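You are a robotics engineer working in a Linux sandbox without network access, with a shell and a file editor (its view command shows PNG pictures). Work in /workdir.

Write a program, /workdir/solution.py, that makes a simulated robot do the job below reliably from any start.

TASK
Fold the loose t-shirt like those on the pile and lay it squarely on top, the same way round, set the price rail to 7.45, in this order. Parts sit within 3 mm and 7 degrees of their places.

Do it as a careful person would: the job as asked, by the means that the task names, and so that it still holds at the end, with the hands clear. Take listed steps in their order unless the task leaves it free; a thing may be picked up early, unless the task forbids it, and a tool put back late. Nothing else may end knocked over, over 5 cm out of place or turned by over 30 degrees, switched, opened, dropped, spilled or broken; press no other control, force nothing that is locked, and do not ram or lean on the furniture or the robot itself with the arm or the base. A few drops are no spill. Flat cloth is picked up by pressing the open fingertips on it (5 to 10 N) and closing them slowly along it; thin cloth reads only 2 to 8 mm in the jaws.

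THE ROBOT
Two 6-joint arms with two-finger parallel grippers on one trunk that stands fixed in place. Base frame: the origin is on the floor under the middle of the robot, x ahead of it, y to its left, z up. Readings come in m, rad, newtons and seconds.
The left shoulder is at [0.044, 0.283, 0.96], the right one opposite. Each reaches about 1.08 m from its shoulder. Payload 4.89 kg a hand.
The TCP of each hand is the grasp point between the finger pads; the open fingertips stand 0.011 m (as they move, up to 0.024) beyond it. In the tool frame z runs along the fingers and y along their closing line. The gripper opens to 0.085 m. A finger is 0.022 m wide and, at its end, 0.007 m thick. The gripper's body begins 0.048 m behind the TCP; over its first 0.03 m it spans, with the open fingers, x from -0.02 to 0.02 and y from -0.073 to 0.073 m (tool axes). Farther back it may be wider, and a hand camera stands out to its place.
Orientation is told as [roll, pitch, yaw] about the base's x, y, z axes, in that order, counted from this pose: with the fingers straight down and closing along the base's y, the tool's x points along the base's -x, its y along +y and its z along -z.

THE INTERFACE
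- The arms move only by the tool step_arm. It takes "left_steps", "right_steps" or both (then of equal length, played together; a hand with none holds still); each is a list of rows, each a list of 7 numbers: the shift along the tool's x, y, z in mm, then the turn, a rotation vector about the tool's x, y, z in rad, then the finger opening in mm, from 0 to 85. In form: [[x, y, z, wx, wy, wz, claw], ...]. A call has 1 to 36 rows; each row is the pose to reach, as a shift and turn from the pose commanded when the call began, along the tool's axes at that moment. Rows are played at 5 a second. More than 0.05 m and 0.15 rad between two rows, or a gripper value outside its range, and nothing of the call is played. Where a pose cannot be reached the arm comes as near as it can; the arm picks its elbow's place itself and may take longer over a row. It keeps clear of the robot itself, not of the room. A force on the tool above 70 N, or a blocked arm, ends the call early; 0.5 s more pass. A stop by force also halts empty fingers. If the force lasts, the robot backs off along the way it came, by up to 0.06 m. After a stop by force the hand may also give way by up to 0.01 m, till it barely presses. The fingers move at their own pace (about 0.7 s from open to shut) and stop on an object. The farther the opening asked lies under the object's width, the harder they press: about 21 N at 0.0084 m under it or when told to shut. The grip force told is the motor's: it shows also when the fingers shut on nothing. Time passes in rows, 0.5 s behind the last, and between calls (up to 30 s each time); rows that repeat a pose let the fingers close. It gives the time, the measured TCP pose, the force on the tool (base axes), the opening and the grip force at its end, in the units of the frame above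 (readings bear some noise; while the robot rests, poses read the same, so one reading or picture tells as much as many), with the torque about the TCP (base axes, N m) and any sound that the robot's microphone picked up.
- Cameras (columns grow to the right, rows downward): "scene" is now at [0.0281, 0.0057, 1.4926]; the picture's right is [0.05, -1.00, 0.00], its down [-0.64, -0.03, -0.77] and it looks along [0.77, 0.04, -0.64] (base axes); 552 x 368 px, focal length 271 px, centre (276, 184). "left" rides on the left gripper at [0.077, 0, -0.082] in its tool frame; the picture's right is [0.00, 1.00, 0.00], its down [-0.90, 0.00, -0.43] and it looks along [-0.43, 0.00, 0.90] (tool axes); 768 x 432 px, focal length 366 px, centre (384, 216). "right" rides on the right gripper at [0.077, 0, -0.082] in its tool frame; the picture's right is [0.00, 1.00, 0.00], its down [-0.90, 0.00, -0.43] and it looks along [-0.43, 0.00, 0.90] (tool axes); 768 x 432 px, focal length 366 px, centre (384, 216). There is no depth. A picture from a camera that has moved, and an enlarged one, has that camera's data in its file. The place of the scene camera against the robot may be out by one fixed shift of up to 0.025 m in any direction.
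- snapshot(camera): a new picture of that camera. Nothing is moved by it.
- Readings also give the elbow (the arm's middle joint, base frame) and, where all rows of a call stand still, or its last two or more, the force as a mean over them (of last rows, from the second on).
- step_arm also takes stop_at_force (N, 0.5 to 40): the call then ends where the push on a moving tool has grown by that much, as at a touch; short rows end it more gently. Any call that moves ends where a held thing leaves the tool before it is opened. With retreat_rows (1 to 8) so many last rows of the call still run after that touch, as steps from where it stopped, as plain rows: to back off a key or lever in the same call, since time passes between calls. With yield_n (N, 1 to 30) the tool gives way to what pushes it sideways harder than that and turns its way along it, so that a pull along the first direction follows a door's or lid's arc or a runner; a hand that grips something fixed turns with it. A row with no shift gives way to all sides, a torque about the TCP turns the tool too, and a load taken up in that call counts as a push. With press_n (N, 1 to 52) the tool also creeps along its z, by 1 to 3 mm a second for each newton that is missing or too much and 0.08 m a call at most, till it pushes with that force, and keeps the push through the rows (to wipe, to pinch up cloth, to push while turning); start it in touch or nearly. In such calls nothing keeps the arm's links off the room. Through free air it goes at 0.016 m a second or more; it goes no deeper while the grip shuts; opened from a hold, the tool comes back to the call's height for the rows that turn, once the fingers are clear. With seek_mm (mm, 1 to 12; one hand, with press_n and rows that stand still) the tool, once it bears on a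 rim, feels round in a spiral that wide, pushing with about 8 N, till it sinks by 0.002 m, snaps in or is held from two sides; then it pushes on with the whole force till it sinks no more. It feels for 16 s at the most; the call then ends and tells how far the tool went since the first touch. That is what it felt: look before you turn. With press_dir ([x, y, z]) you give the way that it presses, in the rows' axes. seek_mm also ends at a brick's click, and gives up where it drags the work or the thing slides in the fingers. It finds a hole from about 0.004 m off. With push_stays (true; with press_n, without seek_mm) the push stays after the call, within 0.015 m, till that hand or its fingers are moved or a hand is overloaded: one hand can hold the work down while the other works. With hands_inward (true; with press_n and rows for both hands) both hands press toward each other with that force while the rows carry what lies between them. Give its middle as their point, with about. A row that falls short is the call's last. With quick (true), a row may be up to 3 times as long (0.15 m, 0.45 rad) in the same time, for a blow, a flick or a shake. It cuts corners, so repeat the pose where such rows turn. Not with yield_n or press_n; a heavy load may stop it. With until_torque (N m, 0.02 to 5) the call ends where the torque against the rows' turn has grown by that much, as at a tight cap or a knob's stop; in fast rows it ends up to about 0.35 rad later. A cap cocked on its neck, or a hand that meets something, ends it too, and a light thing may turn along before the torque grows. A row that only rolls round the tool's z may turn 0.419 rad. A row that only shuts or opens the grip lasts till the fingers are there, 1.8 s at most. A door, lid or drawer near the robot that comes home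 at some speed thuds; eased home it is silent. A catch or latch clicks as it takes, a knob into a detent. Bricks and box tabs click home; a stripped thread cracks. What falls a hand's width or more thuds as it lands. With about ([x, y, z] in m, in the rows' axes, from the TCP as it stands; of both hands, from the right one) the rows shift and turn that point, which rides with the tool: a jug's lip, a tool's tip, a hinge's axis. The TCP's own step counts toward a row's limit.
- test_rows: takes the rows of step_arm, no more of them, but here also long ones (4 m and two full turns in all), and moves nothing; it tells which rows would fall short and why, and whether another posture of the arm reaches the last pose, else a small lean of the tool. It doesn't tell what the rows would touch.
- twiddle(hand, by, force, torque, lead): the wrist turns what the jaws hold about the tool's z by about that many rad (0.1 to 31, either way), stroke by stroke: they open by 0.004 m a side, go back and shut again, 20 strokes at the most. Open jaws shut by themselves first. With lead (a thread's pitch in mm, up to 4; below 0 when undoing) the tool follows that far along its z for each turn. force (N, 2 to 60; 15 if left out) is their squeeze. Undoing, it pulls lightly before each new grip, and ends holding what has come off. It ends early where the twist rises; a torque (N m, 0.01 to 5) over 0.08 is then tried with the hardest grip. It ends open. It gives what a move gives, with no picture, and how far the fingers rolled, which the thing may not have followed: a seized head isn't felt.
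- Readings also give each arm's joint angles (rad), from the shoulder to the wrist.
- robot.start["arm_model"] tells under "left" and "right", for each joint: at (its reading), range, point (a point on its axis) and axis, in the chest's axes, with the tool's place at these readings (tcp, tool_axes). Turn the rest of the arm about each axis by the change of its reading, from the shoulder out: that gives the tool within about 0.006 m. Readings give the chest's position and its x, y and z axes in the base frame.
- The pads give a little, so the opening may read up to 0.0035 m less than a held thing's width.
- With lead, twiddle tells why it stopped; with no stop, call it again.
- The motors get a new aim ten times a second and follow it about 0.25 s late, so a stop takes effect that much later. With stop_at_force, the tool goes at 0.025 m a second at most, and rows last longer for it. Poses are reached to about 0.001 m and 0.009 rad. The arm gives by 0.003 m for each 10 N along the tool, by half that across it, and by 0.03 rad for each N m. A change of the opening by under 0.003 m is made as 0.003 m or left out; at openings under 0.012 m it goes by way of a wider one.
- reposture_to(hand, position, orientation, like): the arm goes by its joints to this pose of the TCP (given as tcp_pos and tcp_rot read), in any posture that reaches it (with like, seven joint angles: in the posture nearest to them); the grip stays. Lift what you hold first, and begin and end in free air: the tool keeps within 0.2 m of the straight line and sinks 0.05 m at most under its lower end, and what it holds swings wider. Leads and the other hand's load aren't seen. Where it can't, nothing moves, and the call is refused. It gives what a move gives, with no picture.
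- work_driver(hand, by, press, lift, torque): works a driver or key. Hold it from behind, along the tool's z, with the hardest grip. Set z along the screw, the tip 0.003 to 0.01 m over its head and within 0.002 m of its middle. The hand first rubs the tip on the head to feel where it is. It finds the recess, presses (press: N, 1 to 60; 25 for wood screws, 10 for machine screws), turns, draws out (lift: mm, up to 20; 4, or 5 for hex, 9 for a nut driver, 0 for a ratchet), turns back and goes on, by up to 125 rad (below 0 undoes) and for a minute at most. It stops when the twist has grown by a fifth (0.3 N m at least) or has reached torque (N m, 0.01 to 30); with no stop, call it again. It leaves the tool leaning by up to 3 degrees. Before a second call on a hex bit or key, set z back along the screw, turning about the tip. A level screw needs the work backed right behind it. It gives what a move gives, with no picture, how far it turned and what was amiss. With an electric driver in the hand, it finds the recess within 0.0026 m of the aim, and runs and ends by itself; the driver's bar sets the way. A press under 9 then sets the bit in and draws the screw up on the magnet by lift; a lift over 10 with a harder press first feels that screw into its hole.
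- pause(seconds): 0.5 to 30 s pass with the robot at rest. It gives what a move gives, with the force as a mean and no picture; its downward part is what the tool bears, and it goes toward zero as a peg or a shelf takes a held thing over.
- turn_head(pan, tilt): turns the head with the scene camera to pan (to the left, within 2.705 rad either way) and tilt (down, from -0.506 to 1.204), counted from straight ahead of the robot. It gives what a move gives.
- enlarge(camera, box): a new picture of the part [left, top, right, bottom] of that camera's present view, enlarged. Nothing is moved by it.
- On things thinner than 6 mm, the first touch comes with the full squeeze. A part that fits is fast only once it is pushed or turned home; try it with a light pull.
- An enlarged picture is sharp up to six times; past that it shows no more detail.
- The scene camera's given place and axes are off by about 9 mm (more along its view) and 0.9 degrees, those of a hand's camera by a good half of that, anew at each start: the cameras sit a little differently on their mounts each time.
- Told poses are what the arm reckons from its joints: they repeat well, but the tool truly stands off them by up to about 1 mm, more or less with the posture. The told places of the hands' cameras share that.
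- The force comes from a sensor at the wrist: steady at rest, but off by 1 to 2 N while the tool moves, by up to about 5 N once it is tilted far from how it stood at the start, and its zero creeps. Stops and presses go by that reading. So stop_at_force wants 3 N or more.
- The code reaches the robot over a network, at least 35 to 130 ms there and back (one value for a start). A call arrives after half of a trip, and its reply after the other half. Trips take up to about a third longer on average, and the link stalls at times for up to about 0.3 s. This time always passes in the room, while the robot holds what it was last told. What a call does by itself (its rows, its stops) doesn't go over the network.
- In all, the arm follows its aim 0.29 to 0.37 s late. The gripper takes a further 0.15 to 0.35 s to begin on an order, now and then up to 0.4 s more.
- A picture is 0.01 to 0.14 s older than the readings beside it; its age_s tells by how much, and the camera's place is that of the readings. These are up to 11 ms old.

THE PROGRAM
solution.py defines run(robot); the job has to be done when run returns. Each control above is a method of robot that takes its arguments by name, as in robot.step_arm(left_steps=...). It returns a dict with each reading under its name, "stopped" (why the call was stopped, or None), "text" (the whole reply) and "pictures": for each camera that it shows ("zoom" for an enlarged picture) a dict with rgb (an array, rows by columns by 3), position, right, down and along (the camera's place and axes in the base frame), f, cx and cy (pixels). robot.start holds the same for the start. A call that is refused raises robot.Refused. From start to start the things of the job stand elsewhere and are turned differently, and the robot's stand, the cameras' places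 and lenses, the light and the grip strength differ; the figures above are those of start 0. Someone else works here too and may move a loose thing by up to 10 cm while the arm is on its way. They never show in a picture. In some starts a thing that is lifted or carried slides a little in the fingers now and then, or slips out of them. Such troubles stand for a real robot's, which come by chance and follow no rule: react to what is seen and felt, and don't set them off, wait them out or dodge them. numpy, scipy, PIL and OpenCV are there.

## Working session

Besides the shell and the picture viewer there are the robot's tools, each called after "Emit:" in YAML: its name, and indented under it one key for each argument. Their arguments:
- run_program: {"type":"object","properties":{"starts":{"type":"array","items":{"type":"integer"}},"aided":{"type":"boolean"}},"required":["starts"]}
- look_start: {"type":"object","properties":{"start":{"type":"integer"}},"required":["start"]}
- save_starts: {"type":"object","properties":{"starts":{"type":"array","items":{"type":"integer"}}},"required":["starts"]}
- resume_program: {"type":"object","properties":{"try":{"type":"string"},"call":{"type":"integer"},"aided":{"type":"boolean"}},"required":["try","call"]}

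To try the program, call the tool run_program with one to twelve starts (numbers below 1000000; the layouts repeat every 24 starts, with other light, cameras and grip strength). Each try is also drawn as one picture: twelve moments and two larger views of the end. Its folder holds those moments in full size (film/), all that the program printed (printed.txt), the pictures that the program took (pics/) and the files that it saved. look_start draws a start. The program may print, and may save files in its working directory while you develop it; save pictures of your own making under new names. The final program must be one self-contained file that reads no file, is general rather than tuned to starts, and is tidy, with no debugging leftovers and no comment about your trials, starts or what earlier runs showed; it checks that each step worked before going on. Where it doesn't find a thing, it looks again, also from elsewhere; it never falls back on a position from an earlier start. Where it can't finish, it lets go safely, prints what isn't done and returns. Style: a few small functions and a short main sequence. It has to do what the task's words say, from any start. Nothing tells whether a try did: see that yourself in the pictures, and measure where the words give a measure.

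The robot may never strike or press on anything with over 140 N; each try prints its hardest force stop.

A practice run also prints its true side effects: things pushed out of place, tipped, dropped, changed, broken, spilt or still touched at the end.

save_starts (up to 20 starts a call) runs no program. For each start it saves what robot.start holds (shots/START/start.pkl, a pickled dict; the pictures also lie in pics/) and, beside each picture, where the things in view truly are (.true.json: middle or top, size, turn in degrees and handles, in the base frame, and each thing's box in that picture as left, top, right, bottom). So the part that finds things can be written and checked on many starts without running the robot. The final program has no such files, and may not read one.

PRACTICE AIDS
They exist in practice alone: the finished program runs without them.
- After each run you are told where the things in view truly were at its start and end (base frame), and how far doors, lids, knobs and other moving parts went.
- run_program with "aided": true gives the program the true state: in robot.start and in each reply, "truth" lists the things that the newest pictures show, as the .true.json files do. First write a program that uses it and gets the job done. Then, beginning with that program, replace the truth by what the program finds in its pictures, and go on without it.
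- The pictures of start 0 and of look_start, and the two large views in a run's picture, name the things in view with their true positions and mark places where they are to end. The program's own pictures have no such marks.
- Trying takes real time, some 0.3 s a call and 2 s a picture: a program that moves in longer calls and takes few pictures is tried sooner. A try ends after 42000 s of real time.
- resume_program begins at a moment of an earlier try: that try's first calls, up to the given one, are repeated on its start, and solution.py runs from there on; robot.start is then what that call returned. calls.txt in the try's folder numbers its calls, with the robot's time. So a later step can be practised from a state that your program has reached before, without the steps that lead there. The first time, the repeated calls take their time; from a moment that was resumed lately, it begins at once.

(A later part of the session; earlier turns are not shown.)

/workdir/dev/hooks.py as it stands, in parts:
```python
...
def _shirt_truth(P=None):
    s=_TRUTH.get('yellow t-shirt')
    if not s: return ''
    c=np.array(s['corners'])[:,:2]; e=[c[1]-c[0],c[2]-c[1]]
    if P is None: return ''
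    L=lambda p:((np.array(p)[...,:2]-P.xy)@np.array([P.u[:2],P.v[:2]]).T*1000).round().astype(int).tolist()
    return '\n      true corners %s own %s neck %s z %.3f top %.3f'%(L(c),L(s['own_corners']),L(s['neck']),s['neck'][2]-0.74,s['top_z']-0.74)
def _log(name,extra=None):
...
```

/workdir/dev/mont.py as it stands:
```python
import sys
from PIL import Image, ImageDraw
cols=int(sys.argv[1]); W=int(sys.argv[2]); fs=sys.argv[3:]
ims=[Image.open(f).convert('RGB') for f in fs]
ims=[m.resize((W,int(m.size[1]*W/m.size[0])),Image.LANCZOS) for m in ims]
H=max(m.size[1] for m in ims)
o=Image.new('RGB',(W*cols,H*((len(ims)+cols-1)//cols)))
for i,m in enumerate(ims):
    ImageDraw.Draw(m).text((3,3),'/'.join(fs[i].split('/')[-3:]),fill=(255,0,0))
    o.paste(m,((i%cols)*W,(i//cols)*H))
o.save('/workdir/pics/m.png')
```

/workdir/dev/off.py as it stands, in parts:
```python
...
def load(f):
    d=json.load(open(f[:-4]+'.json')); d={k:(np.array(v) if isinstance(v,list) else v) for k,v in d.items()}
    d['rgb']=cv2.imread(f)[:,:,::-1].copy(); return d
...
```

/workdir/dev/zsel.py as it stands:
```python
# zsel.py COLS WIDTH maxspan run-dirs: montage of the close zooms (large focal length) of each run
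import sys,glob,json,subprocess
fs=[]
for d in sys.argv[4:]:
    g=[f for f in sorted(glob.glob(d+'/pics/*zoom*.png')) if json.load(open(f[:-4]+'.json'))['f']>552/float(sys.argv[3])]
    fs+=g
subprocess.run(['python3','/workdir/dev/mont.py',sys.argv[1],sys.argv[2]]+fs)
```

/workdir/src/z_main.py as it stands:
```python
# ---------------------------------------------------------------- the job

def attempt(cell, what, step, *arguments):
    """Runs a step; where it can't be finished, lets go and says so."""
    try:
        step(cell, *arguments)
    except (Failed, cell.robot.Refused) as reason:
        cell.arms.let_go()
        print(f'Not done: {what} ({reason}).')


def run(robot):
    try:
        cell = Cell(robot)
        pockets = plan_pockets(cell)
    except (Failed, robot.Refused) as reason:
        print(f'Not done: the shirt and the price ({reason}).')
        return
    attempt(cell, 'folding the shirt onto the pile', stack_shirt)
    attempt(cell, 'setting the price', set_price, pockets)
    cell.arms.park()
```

```bash
cd /workdir && for s in 0 10 17 18 7; do echo "== $s"; grep -v 'home_in\|set_down\|seat_tile\|seek_mm\|unseated' runs/020_start$s/printed.txt | cut -c1-200 | sed 's/find_//; s/true corners//'; done | head -120
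```

```text
== 0
pile -> (0.945 -0.195 30.0) t=37 
shirt -> open 0.7mm (0.633 0.228 2.3) t=106 
holds_cloth -> True t=116 4.8 3.5
shirt -> half 3.9mm (0.634 0.230 2.5) t=128 
shirt -> half 2.8mm (0.665 0.113 14.7) t=142 
holds_cloth -> True t=151 5.3 4.0
shirt -> strip 4.5mm (0.668 0.112 14.0) t=163 
       [[-7, -89], [409, -87], [410, 91], [-6, 84]] own [[0, -31], [2, 24], [343, -26], [325, 27]] neck [416, -9] z 0.002 top 0.032
shirt -> strip 3.7mm (0.568 0.140 3.4) t=179 
       [[-5, -79], [422, -91], [423, 89], [6, 89]] own [[1, -27], [7, 33], [355, -28], [338, 26]] neck [430, -10] z 0.002 top 0.032
shirt -> strip 3.7mm (0.568 0.141 3.2) t=192 
       [[-5, -79], [422, -91], [423, 89], [6, 89]] own [[1, -26], [10, 32], [355, -28], [337, 26]] neck [430, -10] z 0.002 top 0.032
shirt -> strip 3.8mm (0.567 0.141 3.1) t=204 
       [[-4, -78], [423, -91], [424, 90], [8, 89]] own [[2, -26], [11, 33], [356, -28], [338, 26]] neck [430, -10] z 0.002 top 0.032
shirt -> strip 3.9mm (0.568 0.143 2.9) t=215 
       [[-5, -79], [422, -91], [422, 90], [6, 88]] own [[1, -26], [10, 32], [355, -28], [337, 26]] neck [429, -10] z 0.002 top 0.032
holds_cloth -> True t=226 4.0 5.5
  NOT ARRIVED t=242  {} left want [0.57 0.68 0.26] got [0.586 0.68  0.267] right want [ 0.57 -0.58  0.26] got [ 0.572 -0.58   0.26 ]
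shirt -> packet 5.2mm (0.780 0.157 -0.9) t=242 
       [[-113, -97], [95, -94], [83, 92], [-114, 93]] own [[97, -44], [92, 28], [17, -27], [-1, 28]] neck [91, -9] z 0.002 top 0.033
shirt -> packet 6.8mm (0.747 0.199 159.8) t=259 
       [[-88, 98], [-99, -85], [112, -86], [108, 92]] own [[116, -42], [112, 29], [36, -22], [21, 34]] neck [111, -8] z 0.002 top 0.040
pile -> (0.945 -0.195 30.1) t=259 
pile -> (0.947 -0.134 21.4) t=273 
bring_pile_near -> (0.945 -0.195 30.1) (0.947 -0.134 21.4) t=273 
crease -> (0.844 0.163 -23.9) t=273 
       [[-9, -98], [-10, 86], [-220, 73], [-205, -105]] own [[-221, 29], [-213, -41], [-140, 14], [-122, -40]] neck [-214, -5] z 0.002 top 0.040
holds_cloth -> True t=284 6.8 7.7
pile -> (0.952 -0.136 22.5) t=309 
       [[-113, -88], [92, -107], [100, 88], [-98, 98]] own [[86, 58], [77, -48], [34, 6], [28, -29]] neck [107, -9] z 0.043 top 0.079
pile -> (0.947 -0.200 18.4) t=323 
       [[-111, -89], [95, -104], [98, 91], [-100, 96]] own [[85, 61], [78, -46], [34, 7], [29, -28]] neck [107, -7] z 0.043 top 0.079
== 10
pile -> (0.953 -0.142 23.2) t=35 
shirt -> open 1.2mm (0.695 0.384 -8.9) t=280 
shirt -> open 2.2mm (0.699 0.320 -4.6) t=294 
shirt -> open 1.5mm (0.692 0.241 3.0) t=308 
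holds_cloth -> True t=319 3.7 3.7
shirt -> half 3.7mm (0.694 0.242 2.3) t=331 
shirt -> half 2.9mm (0.718 0.119 14.8) t=346 
holds_cloth -> True t=356 4.8 3.2
shirt -> strip 5.1mm (0.721 0.118 13.4) t=368 
       [[-5, -90], [414, -82], [412, 86], [-8, 88]] own [[-1, -27], [-3, 26], [341, -30], [332, 30]] neck [417, -3] z 0.002 top 0.045
shirt -> strip 2.7mm (0.605 0.102 4.4) t=382 
       [[6, -89], [434, -87], [430, 86], [17, 80]] own [[9, -34], [11, 27], [361, -33], [350, 26]] neck [438, -6] z 0.002 top 0.046
shirt -> strip 2.9mm (0.604 0.099 4.9) t=396 
       [[10, -92], [435, -87], [433, 85], [20, 81]] own [[12, -38], [15, 30], [362, -33], [352, 26]] neck [439, -6] z 0.002 top 0.046
shirt -> strip 3.2mm (0.604 0.099 4.9) t=410 
       [[12, -95], [435, -87], [433, 86], [20, 82]] own [[15, -41], [16, 30], [363, -33], [352, 26]] neck [439, -6] z 0.002 top 0.046
shirt -> strip 3.3mm (0.603 0.098 5.0) t=424 
       [[12, -97], [436, -87], [434, 86], [21, 80]] own [[15, -43], [16, 30], [363, -33], [352, 26]] neck [440, -6] z 0.002 top 0.046
holds_cloth -> True t=434 7.1 4.8
shirt -> packet 6.3mm (0.806 0.109 -0.4) t=450 
       [[-116, -97], [79, -103], [84, 100], [-120, 93]] own [[81, -52], [84, 23], [19, -27], [7, 38]] neck [95, 11] z 0.002 top 0.034
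shirt -> packet 5.8mm (0.796 0.147 163.2) t=469 
       [[-95, 99], [-108, -84], [89, -102], [108, 95]] own [[93, -53], [98, 19], [33, -26], [25, 39]] neck [112, 4] z 0.002 top 0.033
pile -> (0.952 -0.142 23.0) t=469 
pile -> (0.953 -0.119 20.5) t=482 
bring_pile_near -> (0.952 -0.142 23.0) (0.953 -0.119 20.5) t=482 
crease -> (0.902 0.113 -22.0) t=482 
       [[-7, -100], [-12, 84], [-209, 84], [-210, -113]] own [[-209, 35], [-208, -37], [-146, 14], [-133, -51]] neck [-223, -24] z 0.002 top 0.033
holds_cloth -> True t=491 5.5 6.0
pile -> (0.958 -0.118 25.7) t=516 
       [[-107, -90], [101, -111], [118, 74], [-93, 97]] own [[88, 88], [66, -41], [39, 8], [60, -28]] neck [115, -26] z 0.038 top 0.076
  NOT ARRIVED t=521  {} right want [0.997 0.038 0.012] got [0.964 0.044 0.126]
  NOT ARRIVED t=526 stopped in row 17 (right hand): the arm was blocked (forearm on someth {} right want [ 0.986 -0.016  0.012] got [ 0.99  -0.015  0.039]
  NOT ARRIVED t=526  {} right want [0.992 0.014 0.012] got [ 0.991 -0.008  0.045]
pile -> (0.960 -0.128 18.7) t=532 
       [[-106, -91], [103, -109], [117, 77], [-94, 97]] own [[85, 92], [67, -40], [39, 9], [60, -26]] neck [115, -23] z 0.036 top 0.075
== 17
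pile -> (1.029 -0.228 2.7) t=37 
shirt -> open 0.7mm (0.642 0.285 -8.2) t=166 
shirt -> open 1.2mm (0.634 0.240 -4.1) t=180 
shirt -> open 1.1mm (0.628 0.213 -1.7) t=192 
holds_cloth -> True t=202 3.2 3.2
shirt -> half 5.9mm (0.632 0.212 -0.4) t=214 
shirt -> half 3.6mm (0.656 0.098 10.9) t=228 
holds_cloth -> True t=238 3.6 3.2
shirt -> strip 3.9mm (0.658 0.095 12.1) t=250 
       [[-9, -88], [402, -84], [415, 89], [-5, 89]] own [[-3, -21], [-1, 25], [327, -48], [335, 19]] neck [419, 2] z 0.002 top 0.037
shirt -> strip 3.1mm (0.565 0.147 -0.8) t=263 
       [[409, -90], [428, 87], [6, 90], [12, -83]] own [[8, -20], [6, 29], [338, -51], [347, 16]] neck [431, -4] z 0.002 top 0.036
holds_cloth -> True t=273 4.8 5.2
  NOT ARRIVED t=289  {} left want [0.57 0.68 0.26] got [0.585 0.679 0.268] right want [ 0.57 -0.58  0.26] got [ 0.571 -0.58   0.257]
shirt -> packet 6.2mm (0.778 0.157 -5.5) t=289 
       [[89, -83], [86, 86], [-115, 91], [-120, -94]] own [[87, -26], [85, 27], [-12, -54], [-2, 12]] neck [80, -10] z 0.002 top 0.035
shirt -> packet 8.9mm (0.770 0.205 164.0) t=305 
       [[-76, 99], [-90, -83], [121, -77], [119, 89]] own [[122, -24], [120, 32], [20, -49], [33, 18]] neck [114, -7] z 0.002 top 0.034
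pile -> (1.030 -0.228 2.5) t=305 
pile -> (0.960 -0.075 3.6) t=320 
bring_pile_near -> (1.030 -0.228 2.5) (0.960 -0.075 3.6) t=320 
crease -> (0.865 0.175 -18.8) t=320 
       [[-19, -97], [-14, 85], [-225, 69], [-215, -97]] own [[-223, 16], [-218, -40], [-123, 46], [-133, -22]] neck [-215, -1] z 0.002 top 0.034
holds_cloth -> True t=329 4.8 5.2
pile -> (0.967 -0.076 3.3) t=355 
       [[-108, -96], [96, -107], [95, 89], [-102, 85]] own [[94, 59], [90, -58], [28, 34], [40, -19]] neck [106, -8] z 0.042 top 0.081
pile -> (1.000 -0.166 3.0) t=370 
       [[-109, -94], [94, -106], [96, 89], [-102, 87]] own [[93, 58], [88, -58], [28, 35], [38, -18]] neck [106, -8] z 0.042 top 0.081
pile -> (1.031 -0.237 4.4) t=384 
       [[-112, -90], [91, -106], [96, 90], [-100, 91]] own [[94, 59], [87, -57], [28, 37], [38, -17]] neck [105, -8] z 0.042 top 0.081
== 18
pile -> (0.970 -0.271 -33.5) t=37 
shirt -> open 0.8mm (0.646 0.297 -4.6) t=150 
shirt -> open 1.3mm (0.639 0.257 -0.9) t=166 
shirt -> open 1.2mm (0.639 0.257 -1.0) t=178 
shirt -> open 1.1mm (0.637 0.240 0.4) t=193 
shirt -> open 1.3mm (0.637 0.238 0.6) t=206 
holds_cloth -> True t=216 3.6 3.2
shirt -> half 6.3mm (0.640 0.233 2.3) t=229 
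shirt -> half 4.5mm (0.663 0.112 14.1) t=243 
holds_cloth -> True t=253 4.0 3.2
shirt -> strip 5.7mm (0.664 0.115 13.2) t=266 
       [[-7, -90], [404, -69], [407, 83], [-6, 84]] own [[-4, -26], [1, 16], [349, -28], [329, 17]] neck [407, 7] z 0.002 top 0.043
shirt -> strip 4.0mm (0.565 0.140 3.4) t=279 
       [[6, -81], [443, -65], [426, 87], [11, 89]] own [[4, -19], [11, 28], [357, -48], [349, 12]] neck [431, -10] z 0.002 top 0.035
shirt -> strip 4.1mm (0.567 0.145 2.8) t=291 
       [[5, -80], [441, -64], [422, 87], [11, 90]] own [[2, -18], [11, 27], [355, -49], [347, 11]] neck [429, -10] z 0.002 top 0.035
holds_cloth -> True t=302 4.0 6.4
  NOT ARRIVED t=318  {} left want [0.57 0.68 0.26] got [0.589 0.679 0.269] right want [ 0.57 -0.58  0.26] got [ 0.57  -0.58   0.257]
```

View /workdir/runs/020_start18/film.png

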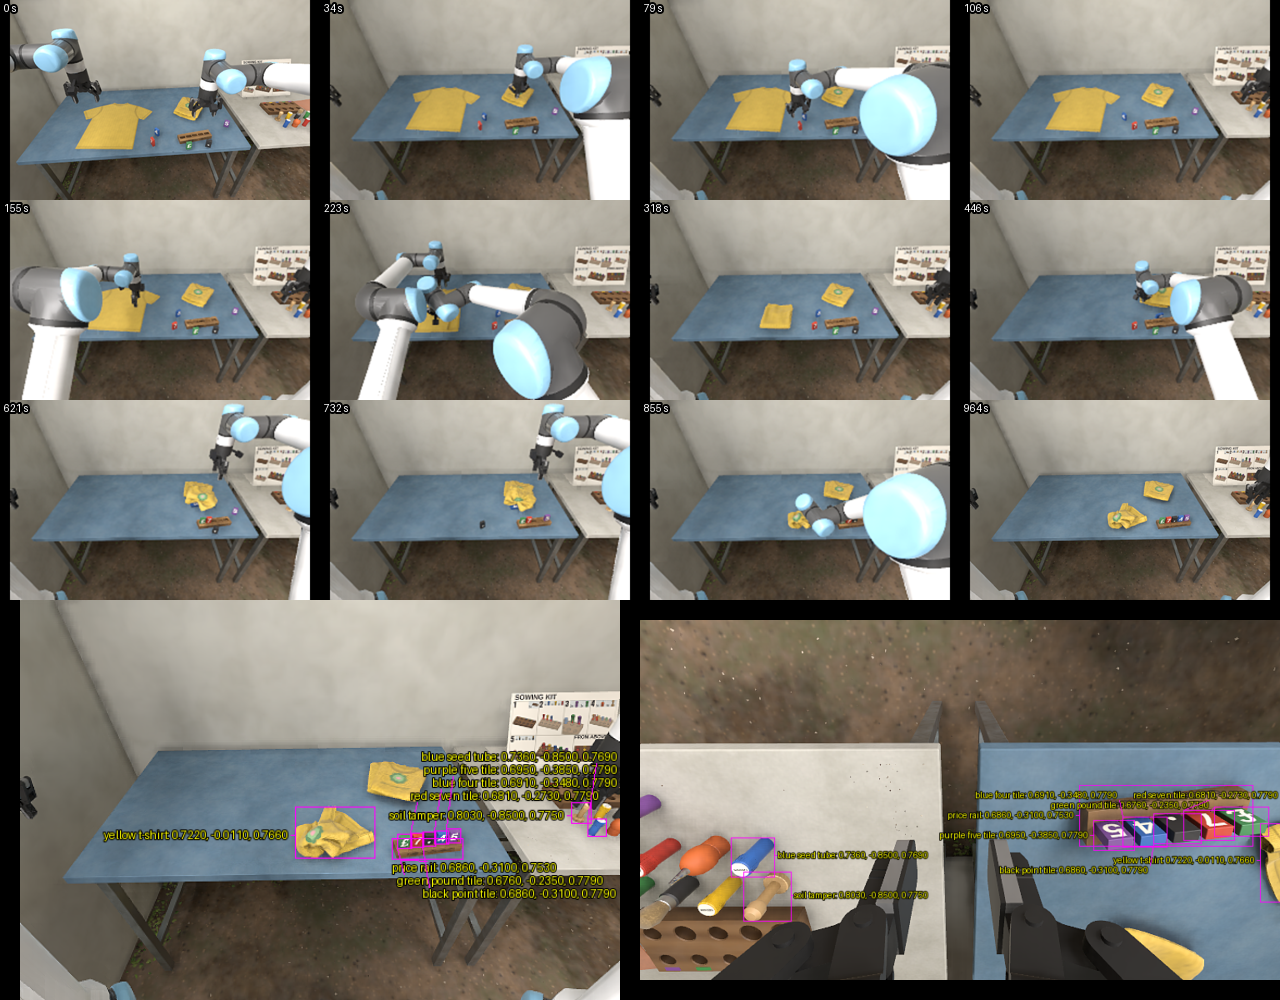

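```bash
cd /workdir && grep -v 'home_in\|set_down\|seat_tile\|seek_mm\|unseated' runs/020_start18/printed.txt | cut -c1-220 | sed 's/find_//; s/true corners//' | sed -n '19,60p'; echo; grep -v 'home_in\|set_down\|seat_tile\|seek_mm\|unseated' runs/020_start7/printed.txt | cut -c1-200 | sed 's/find_//; s/true corners//' | tail -22;  python3 dev/zsel.py 4 450 0.45 runs/020_start18; ls runs/020_start1/pics/*zoom* | sed -n '14,22p'
```

```text
shirt -> packet 7.6mm (0.777 0.162 -2.7) t=319 
       [[85, -89], [77, 85], [-120, 88], [-126, -87]] own [[87, -33], [74, 28], [6, -47], [2, 13]] neck [80, -16] z 0.002 top 0.034
shirt -> packet 8.6mm (0.756 0.199 163.2) t=336 
       [[-88, 96], [-98, -73], [117, -72], [110, 90]] own [[116, -27], [104, 34], [36, -41], [31, 23]] neck [111, -11] z 0.002 top 0.041
pile -> (0.970 -0.271 -33.6) t=336 
pile -> (0.968 -0.092 5.1) t=351 
pile -> (0.960 -0.076 5.3) t=364 
bring_pile_near -> (0.970 -0.271 -33.6) (0.960 -0.076 5.3) t=364 
crease -> (0.855 0.167 -20.2) t=364 
       [[-10, -95], [-11, 75], [-225, 61], [-208, -101]] own [[-222, 16], [-206, -44], [-143, 34], [-134, -29]] neck [-216, 0] z 0.002 top 0.041
holds_cloth -> True t=373 5.2 6.0
pile -> (0.969 -0.081 0.9) t=399 
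       [[-105, -93], [97, -103], [78, 106], [-111, 80]] own [[82, 96], [88, -49], [38, 25], [44, -18]] neck [104, 4] z 0.039 top 0.082
  NOT ARRIVED t=404  {} right want [0.992 0.052 0.012] got [0.984 0.056 0.041]
  NOT ARRIVED t=405 stopped in row 3 (right hand): the arm was blocked; the commanded pose {} right want [ 0.993 -0.068  0.012] got [0.986 0.052 0.039]
  NOT ARRIVED t=406 stopped in row 3 (right hand): the arm was blocked; the commanded pose {} right want [ 0.993 -0.038  0.012] got [0.99  0.005 0.027]
pile -> (0.974 -0.107 -6.2) t=412 
       [[89, -110], [65, 98], [-124, 68], [-113, -105]] own [[70, 89], [79, -57], [27, 17], [35, -27]] neck [93, -2] z 0.039 top 0.082
pile -> (0.966 -0.190 -16.8) t=427 
       [[109, -101], [56, 103], [-127, 44], [-92, -125]] own [[62, 94], [93, -52], [31, 16], [44, -27]] neck [99, 4] z 0.038 top 0.079
pile -> (0.951 -0.254 25.3) t=442 
       [[-6, -163], [116, 7], [-50, 109], [-156, -28]] own [[112, -2], [21, -120], [32, -28], [8, -67]] neck [67, -89] z 0.038 top 0.079
  NOT ARRIVED t=446  {} right want [ 0.869 -0.151  0.012] got [ 0.866 -0.151  0.03 ]
  NOT ARRIVED t=448 stopped in row 8 (right hand): the force on the tool passed its limit  {} right want [ 0.911 -0.187  0.012] got [ 0.905 -0.18   0.016]
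pile -> (0.920 -0.270 10.2) t=470 
       [[-39, -129], [105, 21], [-47, 116], [-169, -12]] own [[105, 16], [6, -113], [7, -24], [-29, -50]] neck [26, -67] z 0.049 top 0.076
  NOT ARRIVED t=474 stopped in row 13 (right hand): the force on the tool passed its limit {} right want [ 0.758 -0.241  0.012] got [ 0.759 -0.247  0.032]
pile -> (0.917 -0.269 8.3) t=499 
       [[-31, -131], [108, 23], [-52, 114], [-167, -19]] own [[108, 18], [13, -114], [10, -24], [-24, -52]] neck [31, -68] z 0.049 top 0.076
  NOT ARRIVED t=505 stopped in row 9 (right hand): the force on the tool passed its limit  {} right want [ 0.84  -0.241  0.012] got [ 0.805 -0.239  0.017]
pile -> (0.921 -0.270 10.3) t=527 
       [[-40, -129], [105, 20], [-49, 116], [-166, -8]] own [[105, 16], [5, -113], [5, -23], [-30, -50]] neck [25, -68] z 0.049 top 0.076
Not done: folding the shirt onto the pile (the pile is not back in its place).
toward_top blue -> (0.856 -0.226 275.6) t=667 
  NOT ARRIVED t=676 stopped in row 3 (right hand): the held thing left the tool; the comma {} right want [ 0.856 -0.23   0.11 ] got [ 0.857 -0.231  0.109]
   TAKE FAILED right [ 0.856 -0.225  0.006] 20.0
toward_top blue -> (0.832 -0.220 277.3) t=776 
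toward_top blue -> (0.639 -0.148 120.6) t=851 

shirt -> strip 3.5mm (0.561 0.141 5.0) t=337 
       [[11, -88], [422, -93], [427, 86], [24, 91]] own [[14, -22], [18, 31], [362, -29], [348, 22]] neck [431, -4] z 0.002 top 0.035
shirt -> strip 3.4mm (0.562 0.140 5.1) t=348 
       [[11, -88], [420, -92], [426, 87], [24, 91]] own [[14, -22], [17, 31], [360, -28], [347, 23]] neck [430, -4] z 0.002 top 0.035
shirt -> strip 3.3mm (0.563 0.140 5.1) t=362 
       [[11, -88], [420, -93], [426, 87], [24, 91]] own [[13, -22], [17, 31], [360, -28], [347, 22]] neck [430, -4] z 0.002 top 0.035
shirt -> strip 3.5mm (0.563 0.139 5.2) t=375 
       [[10, -88], [420, -93], [426, 86], [25, 92]] own [[13, -22], [17, 31], [360, -28], [347, 22]] neck [430, -4] z 0.002 top 0.035
holds_cloth -> True t=384 5.3 5.6
  NOT ARRIVED t=401  {} left want [0.57 0.68 0.26] got [0.585 0.68  0.267] right want [ 0.57 -0.58  0.26] got [ 0.567 -0.581  0.259]
shirt -> packet 6.4mm (0.764 0.156 -1.2) t=401 
       [[-118, -96], [79, -98], [83, 95], [-117, 92]] own [[84, -35], [82, 15], [20, -22], [6, 30]] neck [89, 4] z 0.002 top 0.032
shirt -> packet 7.0mm (0.752 0.194 158.7) t=417 
       [[-91, 99], [-105, -84], [100, -91], [110, 92]] own [[102, -39], [103, 15], [39, -22], [29, 33]] neck [111, 1] z 0.002 top 0.039
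pile -> (0.921 -0.096 -5.2) t=417 
bring_pile_near -> (0.921 -0.096 -5.2) (0.921 -0.096 -5.2) t=417 
crease -> (0.851 0.154 -24.8) t=417 
       [[-10, -98], [-7, 85], [-212, 80], [-211, -104]] own [[-211, 27], [-208, -26], [-147, 15], [-133, -39]] neck [-217, -13] z 0.002 top 0.039
holds_cloth -> True t=426 6.5 6.8
pile -> (0.929 -0.096 -4.0) t=452 
       [[105, -100], [97, 90], [-105, 89], [-104, -98]] own [[81, 83], [71, -39], [36, 12], [40, -27]] neck [108, -10] z 0.042 top 0.074
toward_top red -> (0.786 -0.265 299.8) t=494 
runs/020_start1/pics/028_zoom.png
runs/020_start1/pics/042_zoom.json
runs/020_start1/pics/042_zoom.png
runs/020_start1/pics/049_zoom.json
runs/020_start1/pics/049_zoom.png
runs/020_start1/pics/065_zoom.json
runs/020_start1/pics/065_zoom.png
runs/020_start1/pics/070_zoom.json
runs/020_start1/pics/070_zoom.png
```

View /workdir/pics/m.png

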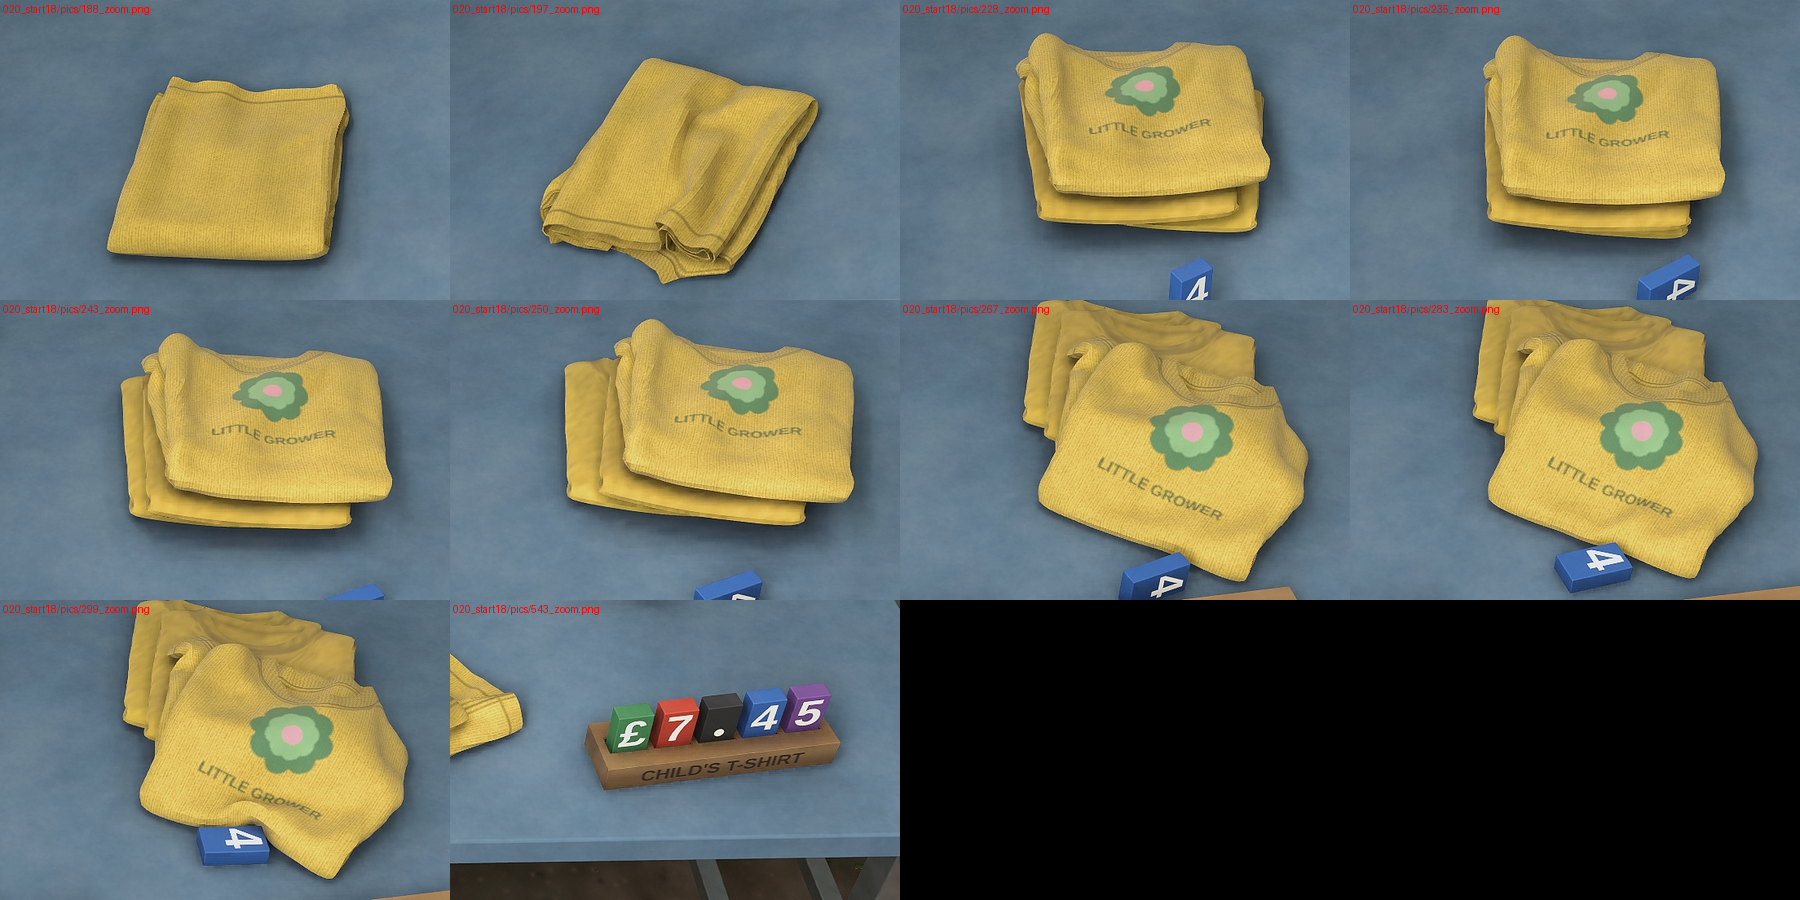

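```bash
cd /workdir && grep -B6 -A3 'toward_top' runs/020_start7/printed.txt | cut -c1-150; grep 'set_down\|TAKE\|NOT' runs/020_start7/printed.txt | head -6 | cut -c1-150; python3 - <<'E'
import glob,json,subprocess
fs=[]
for s in (0,10,17,7):
    g=[f for f in sorted(glob.glob(f'/workdir/runs/020_start{s}/pics/*zoom*.png')) if json.load(open(f[:-4]+'.json'))['f']>552/0.45]
    fs+=[g[0],g[1],g[-2]]
    if s==0: fs+=[[f for f in sorted(glob.glob('/workdir/runs/020_start1/pics/*zoom*.png')) if json.load(open(f[:-4]+'.json'))['along'][1]>0.1][-1]]
    else: fs+=[[f for f in sorted(glob.glob(f'/workdir/runs/020_start{s}/pics/*zoom*.png')) if f<g[0]][-4]]
subprocess.run(['python3','/workdir/dev/mont.py','4','470']+fs)
E
```

```text
      true corners [[105, -100], [97, 90], [-105, 89], [-104, -98]] own [[81, 83], [71, -39], [36, 12], [40, -27]] neck [108, -10] z 0.042 top 0.074
home_in green -> up 0.8mm (0.771 -0.357 -25.0) t=460 
   set_down right [ 0.695 -0.105  0.046] short by 0.0082 [0.9, -0.5, 0.5] w 14.8 (right hand): the force on the tool changed
  NOT ARRIVED t=478 stopped in row 5 (right hand): it sank and bears again, or is held fro {'press_n': 5, 'seek_mm': 4} right want [ 0.695 -0.105  0.0
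seat_tile -> True t=478 foot 0.0101 w 14.8
home_in red -> EDGE 0.8mm (0.786 -0.265 119.8) t=491 
toward_top red -> (0.786 -0.265 299.8) t=494 
   set_down right [0.668 0.002 0.025] short by -0.0005 [1.0, 0.8, -0.7] w 14.8 (right hand): the force on the tool changed
home_in black -> up 1.8mm (0.639 -0.318 120.0) t=524 
   set_down right [ 0.691 -0.18   0.046] short by 0.0147 [1.0, -0.8, 0.4] w 14.8 (right hand): the force on the tool changed
  NOT ARRIVED t=88 stopped in row 7 (right hand): the held thing left the tool; the comma {} right want [ 0.786 -0.266  0.049] got [ 0.754 -0.1    0.1
   set_down right [ 0.786 -0.266  0.033] short by -0.0060 [0.3, -0.2, -0.8] w 6.8 
   set_down right [ 0.786 -0.266  0.011] short by 0.0002 [0.0, -0.5, 0.2] w 14.8 (right hand): the force on the tool changed
   set_down right [ 0.64  -0.32   0.033] short by 0.0005 [0.2, -0.4, -0.9] w 15.1 (right hand): the force on the tool changed
   set_down right [ 0.876 -0.266  0.033] short by 0.0008 [0.2, -0.5, 0.7] w 14.8 (right hand): the force on the tool changed
  NOT ARRIVED t=401  {} left want [0.57 0.68 0.26] got [0.585 0.68  0.267] right want [ 0.57 -0.58  0.26] got [ 0.567 -0.581  0.259]Traceback (most recent call last):
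  File "<stdin>", line 6, in <module>
IndexError: list index out of range
```

View /workdir/pics/m.png

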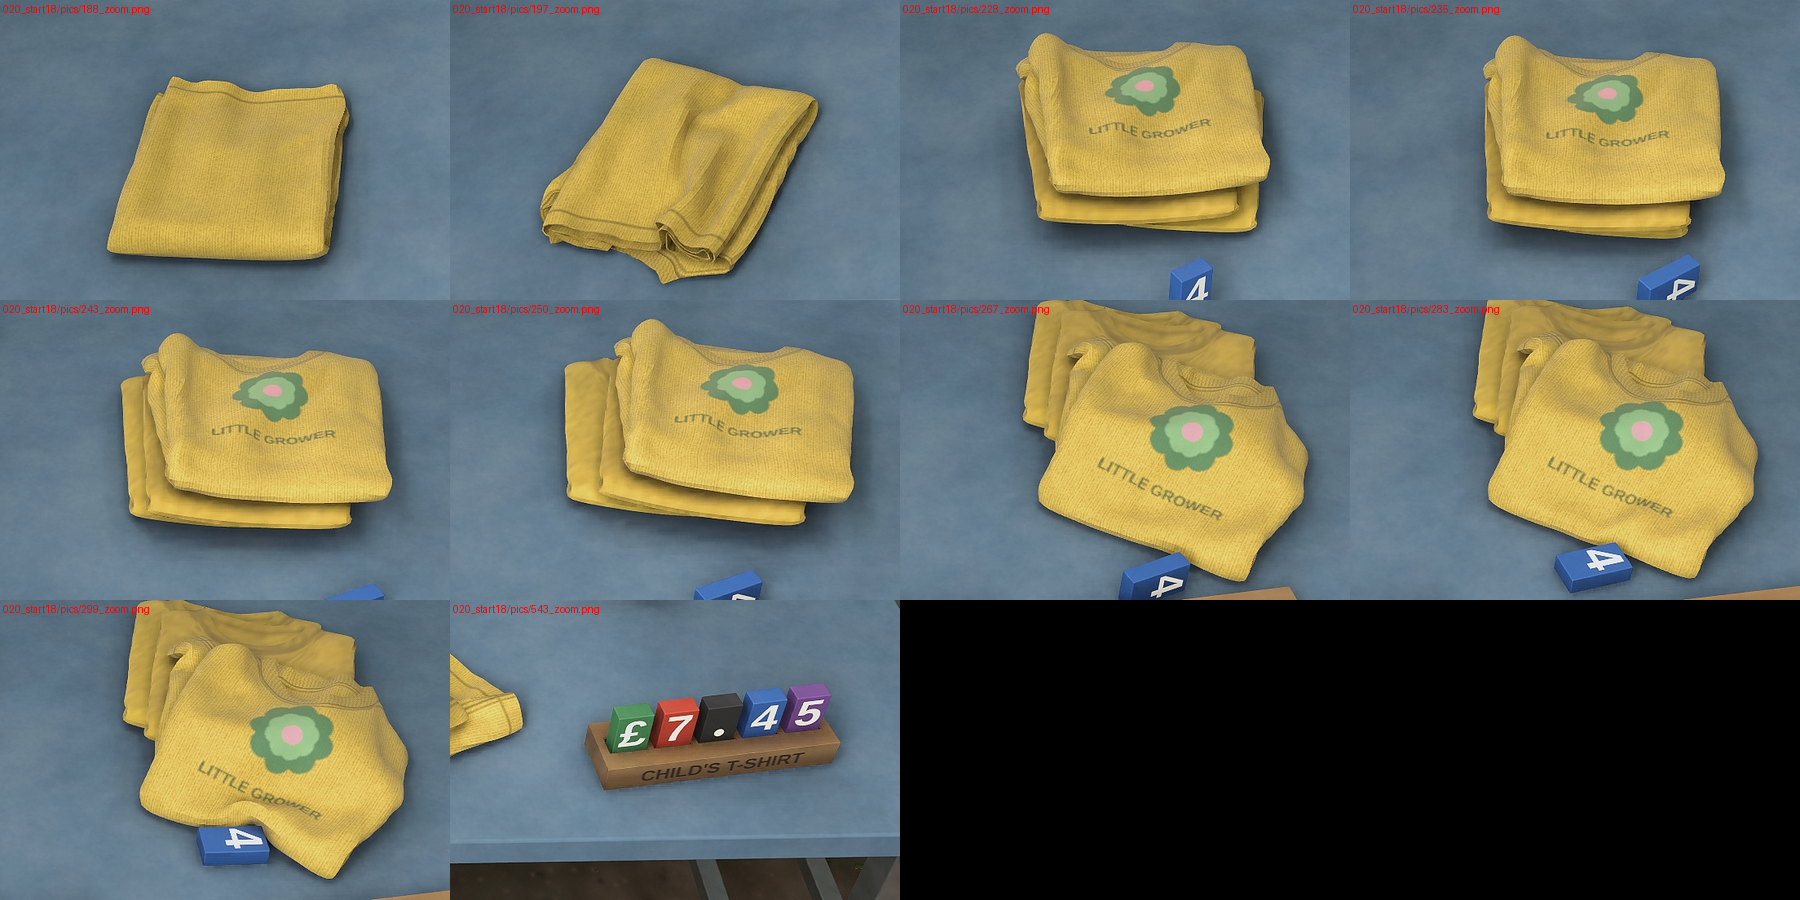

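```bash
cd /workdir && ls && wc -l src/* dev/hooks.py && cat dev/build.sh && cat src/a_motion.py
```

```text
__pycache__
dev
pics
runs
shots
solution.py
src
start0
  206 src/a_motion.py
  172 src/b_vision.py
   99 src/c_cell.py
  218 src/d_shirt.py
   97 src/e_pile.py
  208 src/f_tiles.py
   21 src/z_main.py
   73 dev/hooks.py
 1094 total
cd /workdir; cat src/[a-y]_*.py > solution.py; if [ -n "$1" ]; then cat dev/hooks.py "$@" >> solution.py; else cat src/z_main.py >> solution.py; fi; python3 -m py_compile solution.py
"""Fold the loose t-shirt, lay it on the pile and set the price rail to 7.45.

Points are in the robot's base frame, except that heights count from the table top.
"""
from collections import namedtuple

import cv2
import numpy as np
from numpy import radians
from scipy import ndimage
from scipy.optimize import least_squares
from scipy.spatial.transform import Rotation


class Failed(Exception):
    """A step could not be done."""


# ---------------------------------------------------------------- geometry

UP = np.array([0.0, 0.0, 1.0])
SIDES = {'left': 1, 'right': -1}
ARM_BASE = {'left': np.array([0.06, 0.42]), 'right': np.array([0.06, -0.42])}
PARKED = {'left': np.array([0.57, 0.68, 0.26]), 'right': np.array([0.57, -0.58, 0.26])}
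SHOULDER_HEIGHT = 0.96
ROUGH_TABLE_HEIGHT = 0.74  # the cameras are calibrated to it; the arms measure the true height by touch
FINGERS_DOWN = np.diag([-1.0, 1.0, -1.0])
FINGERTIP = 0.0235  # how far the shut fingertips stand beyond the TCP


def about(axis, angle):
    return Rotation.from_euler(axis, angle).as_matrix()


def wrapped(angle, period=2 * np.pi):
    return (angle + period / 2) % period - period / 2


def bearing(vector):
    return np.arctan2(vector[1], vector[0])


def aim(heading=0.0, pitch=0.0, roll=0.0, spin=0.0):
    """Tool axes: fingers down and spun, then tipped leftward by roll and forward by pitch."""
    return about('z', heading) @ about('y', -pitch) @ about('x', roll) @ about('z', spin) @ FINGERS_DOWN


class Place:
    """A level frame on the table: u runs ahead along its angle, v to the left."""

    def __init__(self, xy, angle):
        self.xy, self.angle = np.array(xy[:2], float), angle
        self.u, self.v = about('z', angle).T[:2]

    def __call__(self, u=0.0, v=0.0, height=0.0):
        return np.array([*self.xy, height]) + u * self.u + v * self.v

    def points(self, local):
        return local @ np.array([self.u, self.v, UP]) + self()

    def toward(self, other, share):
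        return Place(self.xy + share * (other.xy - self.xy), self.angle + share * (other.angle - self.angle))

    def near(self, other, distance, degrees):
        return np.linalg.norm(self.xy - other.xy) < distance and abs(self.angle - other.angle) < radians(degrees)


def placed(point, at, angle):
    """The place, turned by angle, whose own point (u, v) lies at the given spot."""
    return Place(np.array(at) - Place((0, 0), angle)(*point)[:2], angle)


class Pose(namedtuple('Pose', 'tip axes opening')):
    """A hand: where its fingertips are when shut, its tool axes and its opening in mm."""

    def moved(self, by):
        return self._replace(tip=self.tip + by)

    def opened(self, opening):
        return self._replace(opening=opening)

    @property
    def tcp(self):
        return self.tip - FINGERTIP * self.axes[:, 2]


def touching(point, axes, opening=0):
    """The pose in which the lowest edge of the fingertips is at the point."""
    edge = 0.010 * np.clip(-3 * axes[2, 0], -1, 1)
    drawn_back = 0.0125 * (opening / 85) ** 2
    return Pose(point + axes @ [-edge, 0, drawn_back], axes, opening)


# ---------------------------------------------------------------- moving the arms

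def tilt_and_yaw(hand, pose):
    """The tool's tilt and its yaw, the latter within the range of the last joint."""
    fingers = pose.axes[:, 2]
    tilt = np.cross(-UP, fingers)
    tilt *= np.arccos(np.clip(-fingers[2], -1, 1)) / (np.linalg.norm(tilt) + 1e-12)
    level = Rotation.from_rotvec(-tilt).as_matrix() @ pose.axes @ FINGERS_DOWN
    outward = bearing(pose.tip[:2] - ARM_BASE[hand])
    return np.array([*tilt[:2], outward + wrapped(bearing(level[:, 0]) - outward)])


def blend(hand, a, b, share):
    x, y, yaw = (1 - share) * tilt_and_yaw(hand, a) + share * tilt_and_yaw(hand, b)
    axes = Rotation.from_rotvec([x, y, 0]).as_matrix() @ aim(yaw)
    return Pose(a.tip + share * (b.tip - a.tip), axes, a.opening + share * (b.opening - a.opening))


class Arms:
    """Plays poses on the two arms and keeps track of where they are."""

    def __init__(self, robot):
        self.robot, self.table, self.reply = robot, ROUGH_TABLE_HEIGHT, robot.start
        self.pose = {hand: self.measured(hand, min(85, self.width(hand))) for hand in SIDES}

    def width(self, hand):
        return 1000 * self.reply[hand + '_width']

    def measured(self, hand, opening=0):
        axes = Rotation.from_euler('xyz', self.reply[hand + '_tcp_rot']).as_matrix() @ FINGERS_DOWN
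        return Pose(self.reply[hand + '_tcp_pos'] + FINGERTIP * axes[:, 2] - self.table * UP, axes, opening)

    def reaches(self, hand, pose):
        """Whether the pose leaves the elbow a little bent."""
        fingers = pose.axes[:, 2]
        wrist = pose.tcp - 0.242 * fingers - [*ARM_BASE[hand], SHOULDER_HEIGHT - self.table]
        out = np.linalg.norm(wrist[:2])
        plane = bearing(wrist) + SIDES[hand] * np.arcsin(0.134 / out)
        link = np.array([-fingers[2], fingers[:2] @ [np.cos(plane), np.sin(plane)]])
        return np.linalg.norm([np.sqrt(out ** 2 - 0.134 ** 2), wrist[2]] - 0.1 * link / np.linalg.norm(link)) < 0.798

    def least_pitch(self, hand, poses_at, most=38):
        """The smallest pitch at which all the poses that go with it are within reach."""
        return next((pitch for pitch in radians(np.arange(most + 1))
                     if all(self.reaches(hand, pose) for pose in poses_at(pitch))), radians(most))

    def go(self, stops, step=0.045, **options):
        """Takes the hands through the stops (each a dict of poses by hand); tells whether they arrived."""
        now = {hand: self.pose[hand] for stop in stops for hand in stop}
        rows = []
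        for stop in stops:
            goal = {**now, **stop}
            count = 1 + int(max(max(np.linalg.norm(goal[h].tcp - now[h].tcp) / step,
                                    np.linalg.norm(tilt_and_yaw(h, goal[h]) - tilt_and_yaw(h, now[h])) / 0.14) for h in now))
            rows += [{h: blend(h, now[h], goal[h], i / count) for h in now} for i in range(1, count + 1)]
            now = goal
        return all(self.play(rows[i:i + 36], **options) for i in range(0, len(rows), 36))

    def move(self, hand, *poses, **options):
        return self.go([{hand: pose} for pose in poses], **options)

    def play(self, rows, **options):
        steps = {}
        for hand in rows[0]:
            start = self.pose[hand]
            steps[hand + '_steps'] = [[*(1000 * start.axes.T @ (row[hand].tcp - start.tcp)).tolist(),
                                       *Rotation.from_matrix(start.axes.T @ row[hand].axes).as_rotvec().tolist(),
                                       float(row[hand].opening)] for row in rows]
        self.reply = self.robot.step_arm(**steps, **options)
        arrived = not self.reply['stopped']
        for hand, goal in rows[-1].items():
            actual = self.measured(hand, goal.opening)
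            miss = np.linalg.norm(actual.tip - goal.tip)
            arrived = arrived and miss < (0.04 if 'press_n' in options else 0.015)
            self.pose[hand] = goal if arrived and 'press_n' not in options else actual
        return arrived

    def lift(self, height=0.12, hands=SIDES):
        """Raises those of the hands that are lower than the height."""
        for _ in range(3):
            low = {h: self.pose[h].moved((height - self.pose[h].tip[2]) * UP) for h in hands
                   if self.pose[h].tip[2] < height - 0.01}
            if not low or self.go([low]):
                return

    def let_go(self, hands=SIDES):
        self.play([{h: self.pose[h].opened(min(85, max(30, self.width(h) + 12))) for h in hands}] * 3)
        self.lift(hands=hands)

    def park(self):
        """Takes both hands out of the scene camera's view of the table."""
        for _ in range(3):
            self.lift()
            away = {h: Pose(tip, aim(), self.pose[h].opening) for h, tip in PARKED.items()
                    if np.linalg.norm(self.pose[h].tip - tip) > 0.02}
            if not away or self.go([away]):
                return


def carried(pose, start, now):
    """The pose that goes along with a thing as it moves from start to now."""
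    turn = about('z', now.angle - start.angle)
    return Pose(now() + turn @ (pose.tip - start()), turn @ pose.axes, pose.opening)


def shifted(poses, by):
    return {hand: pose.moved(by) for hand, pose in poses.items()}


def opened(poses, opening):
    return {hand: pose.opened(opening) for hand, pose in poses.items()}
```

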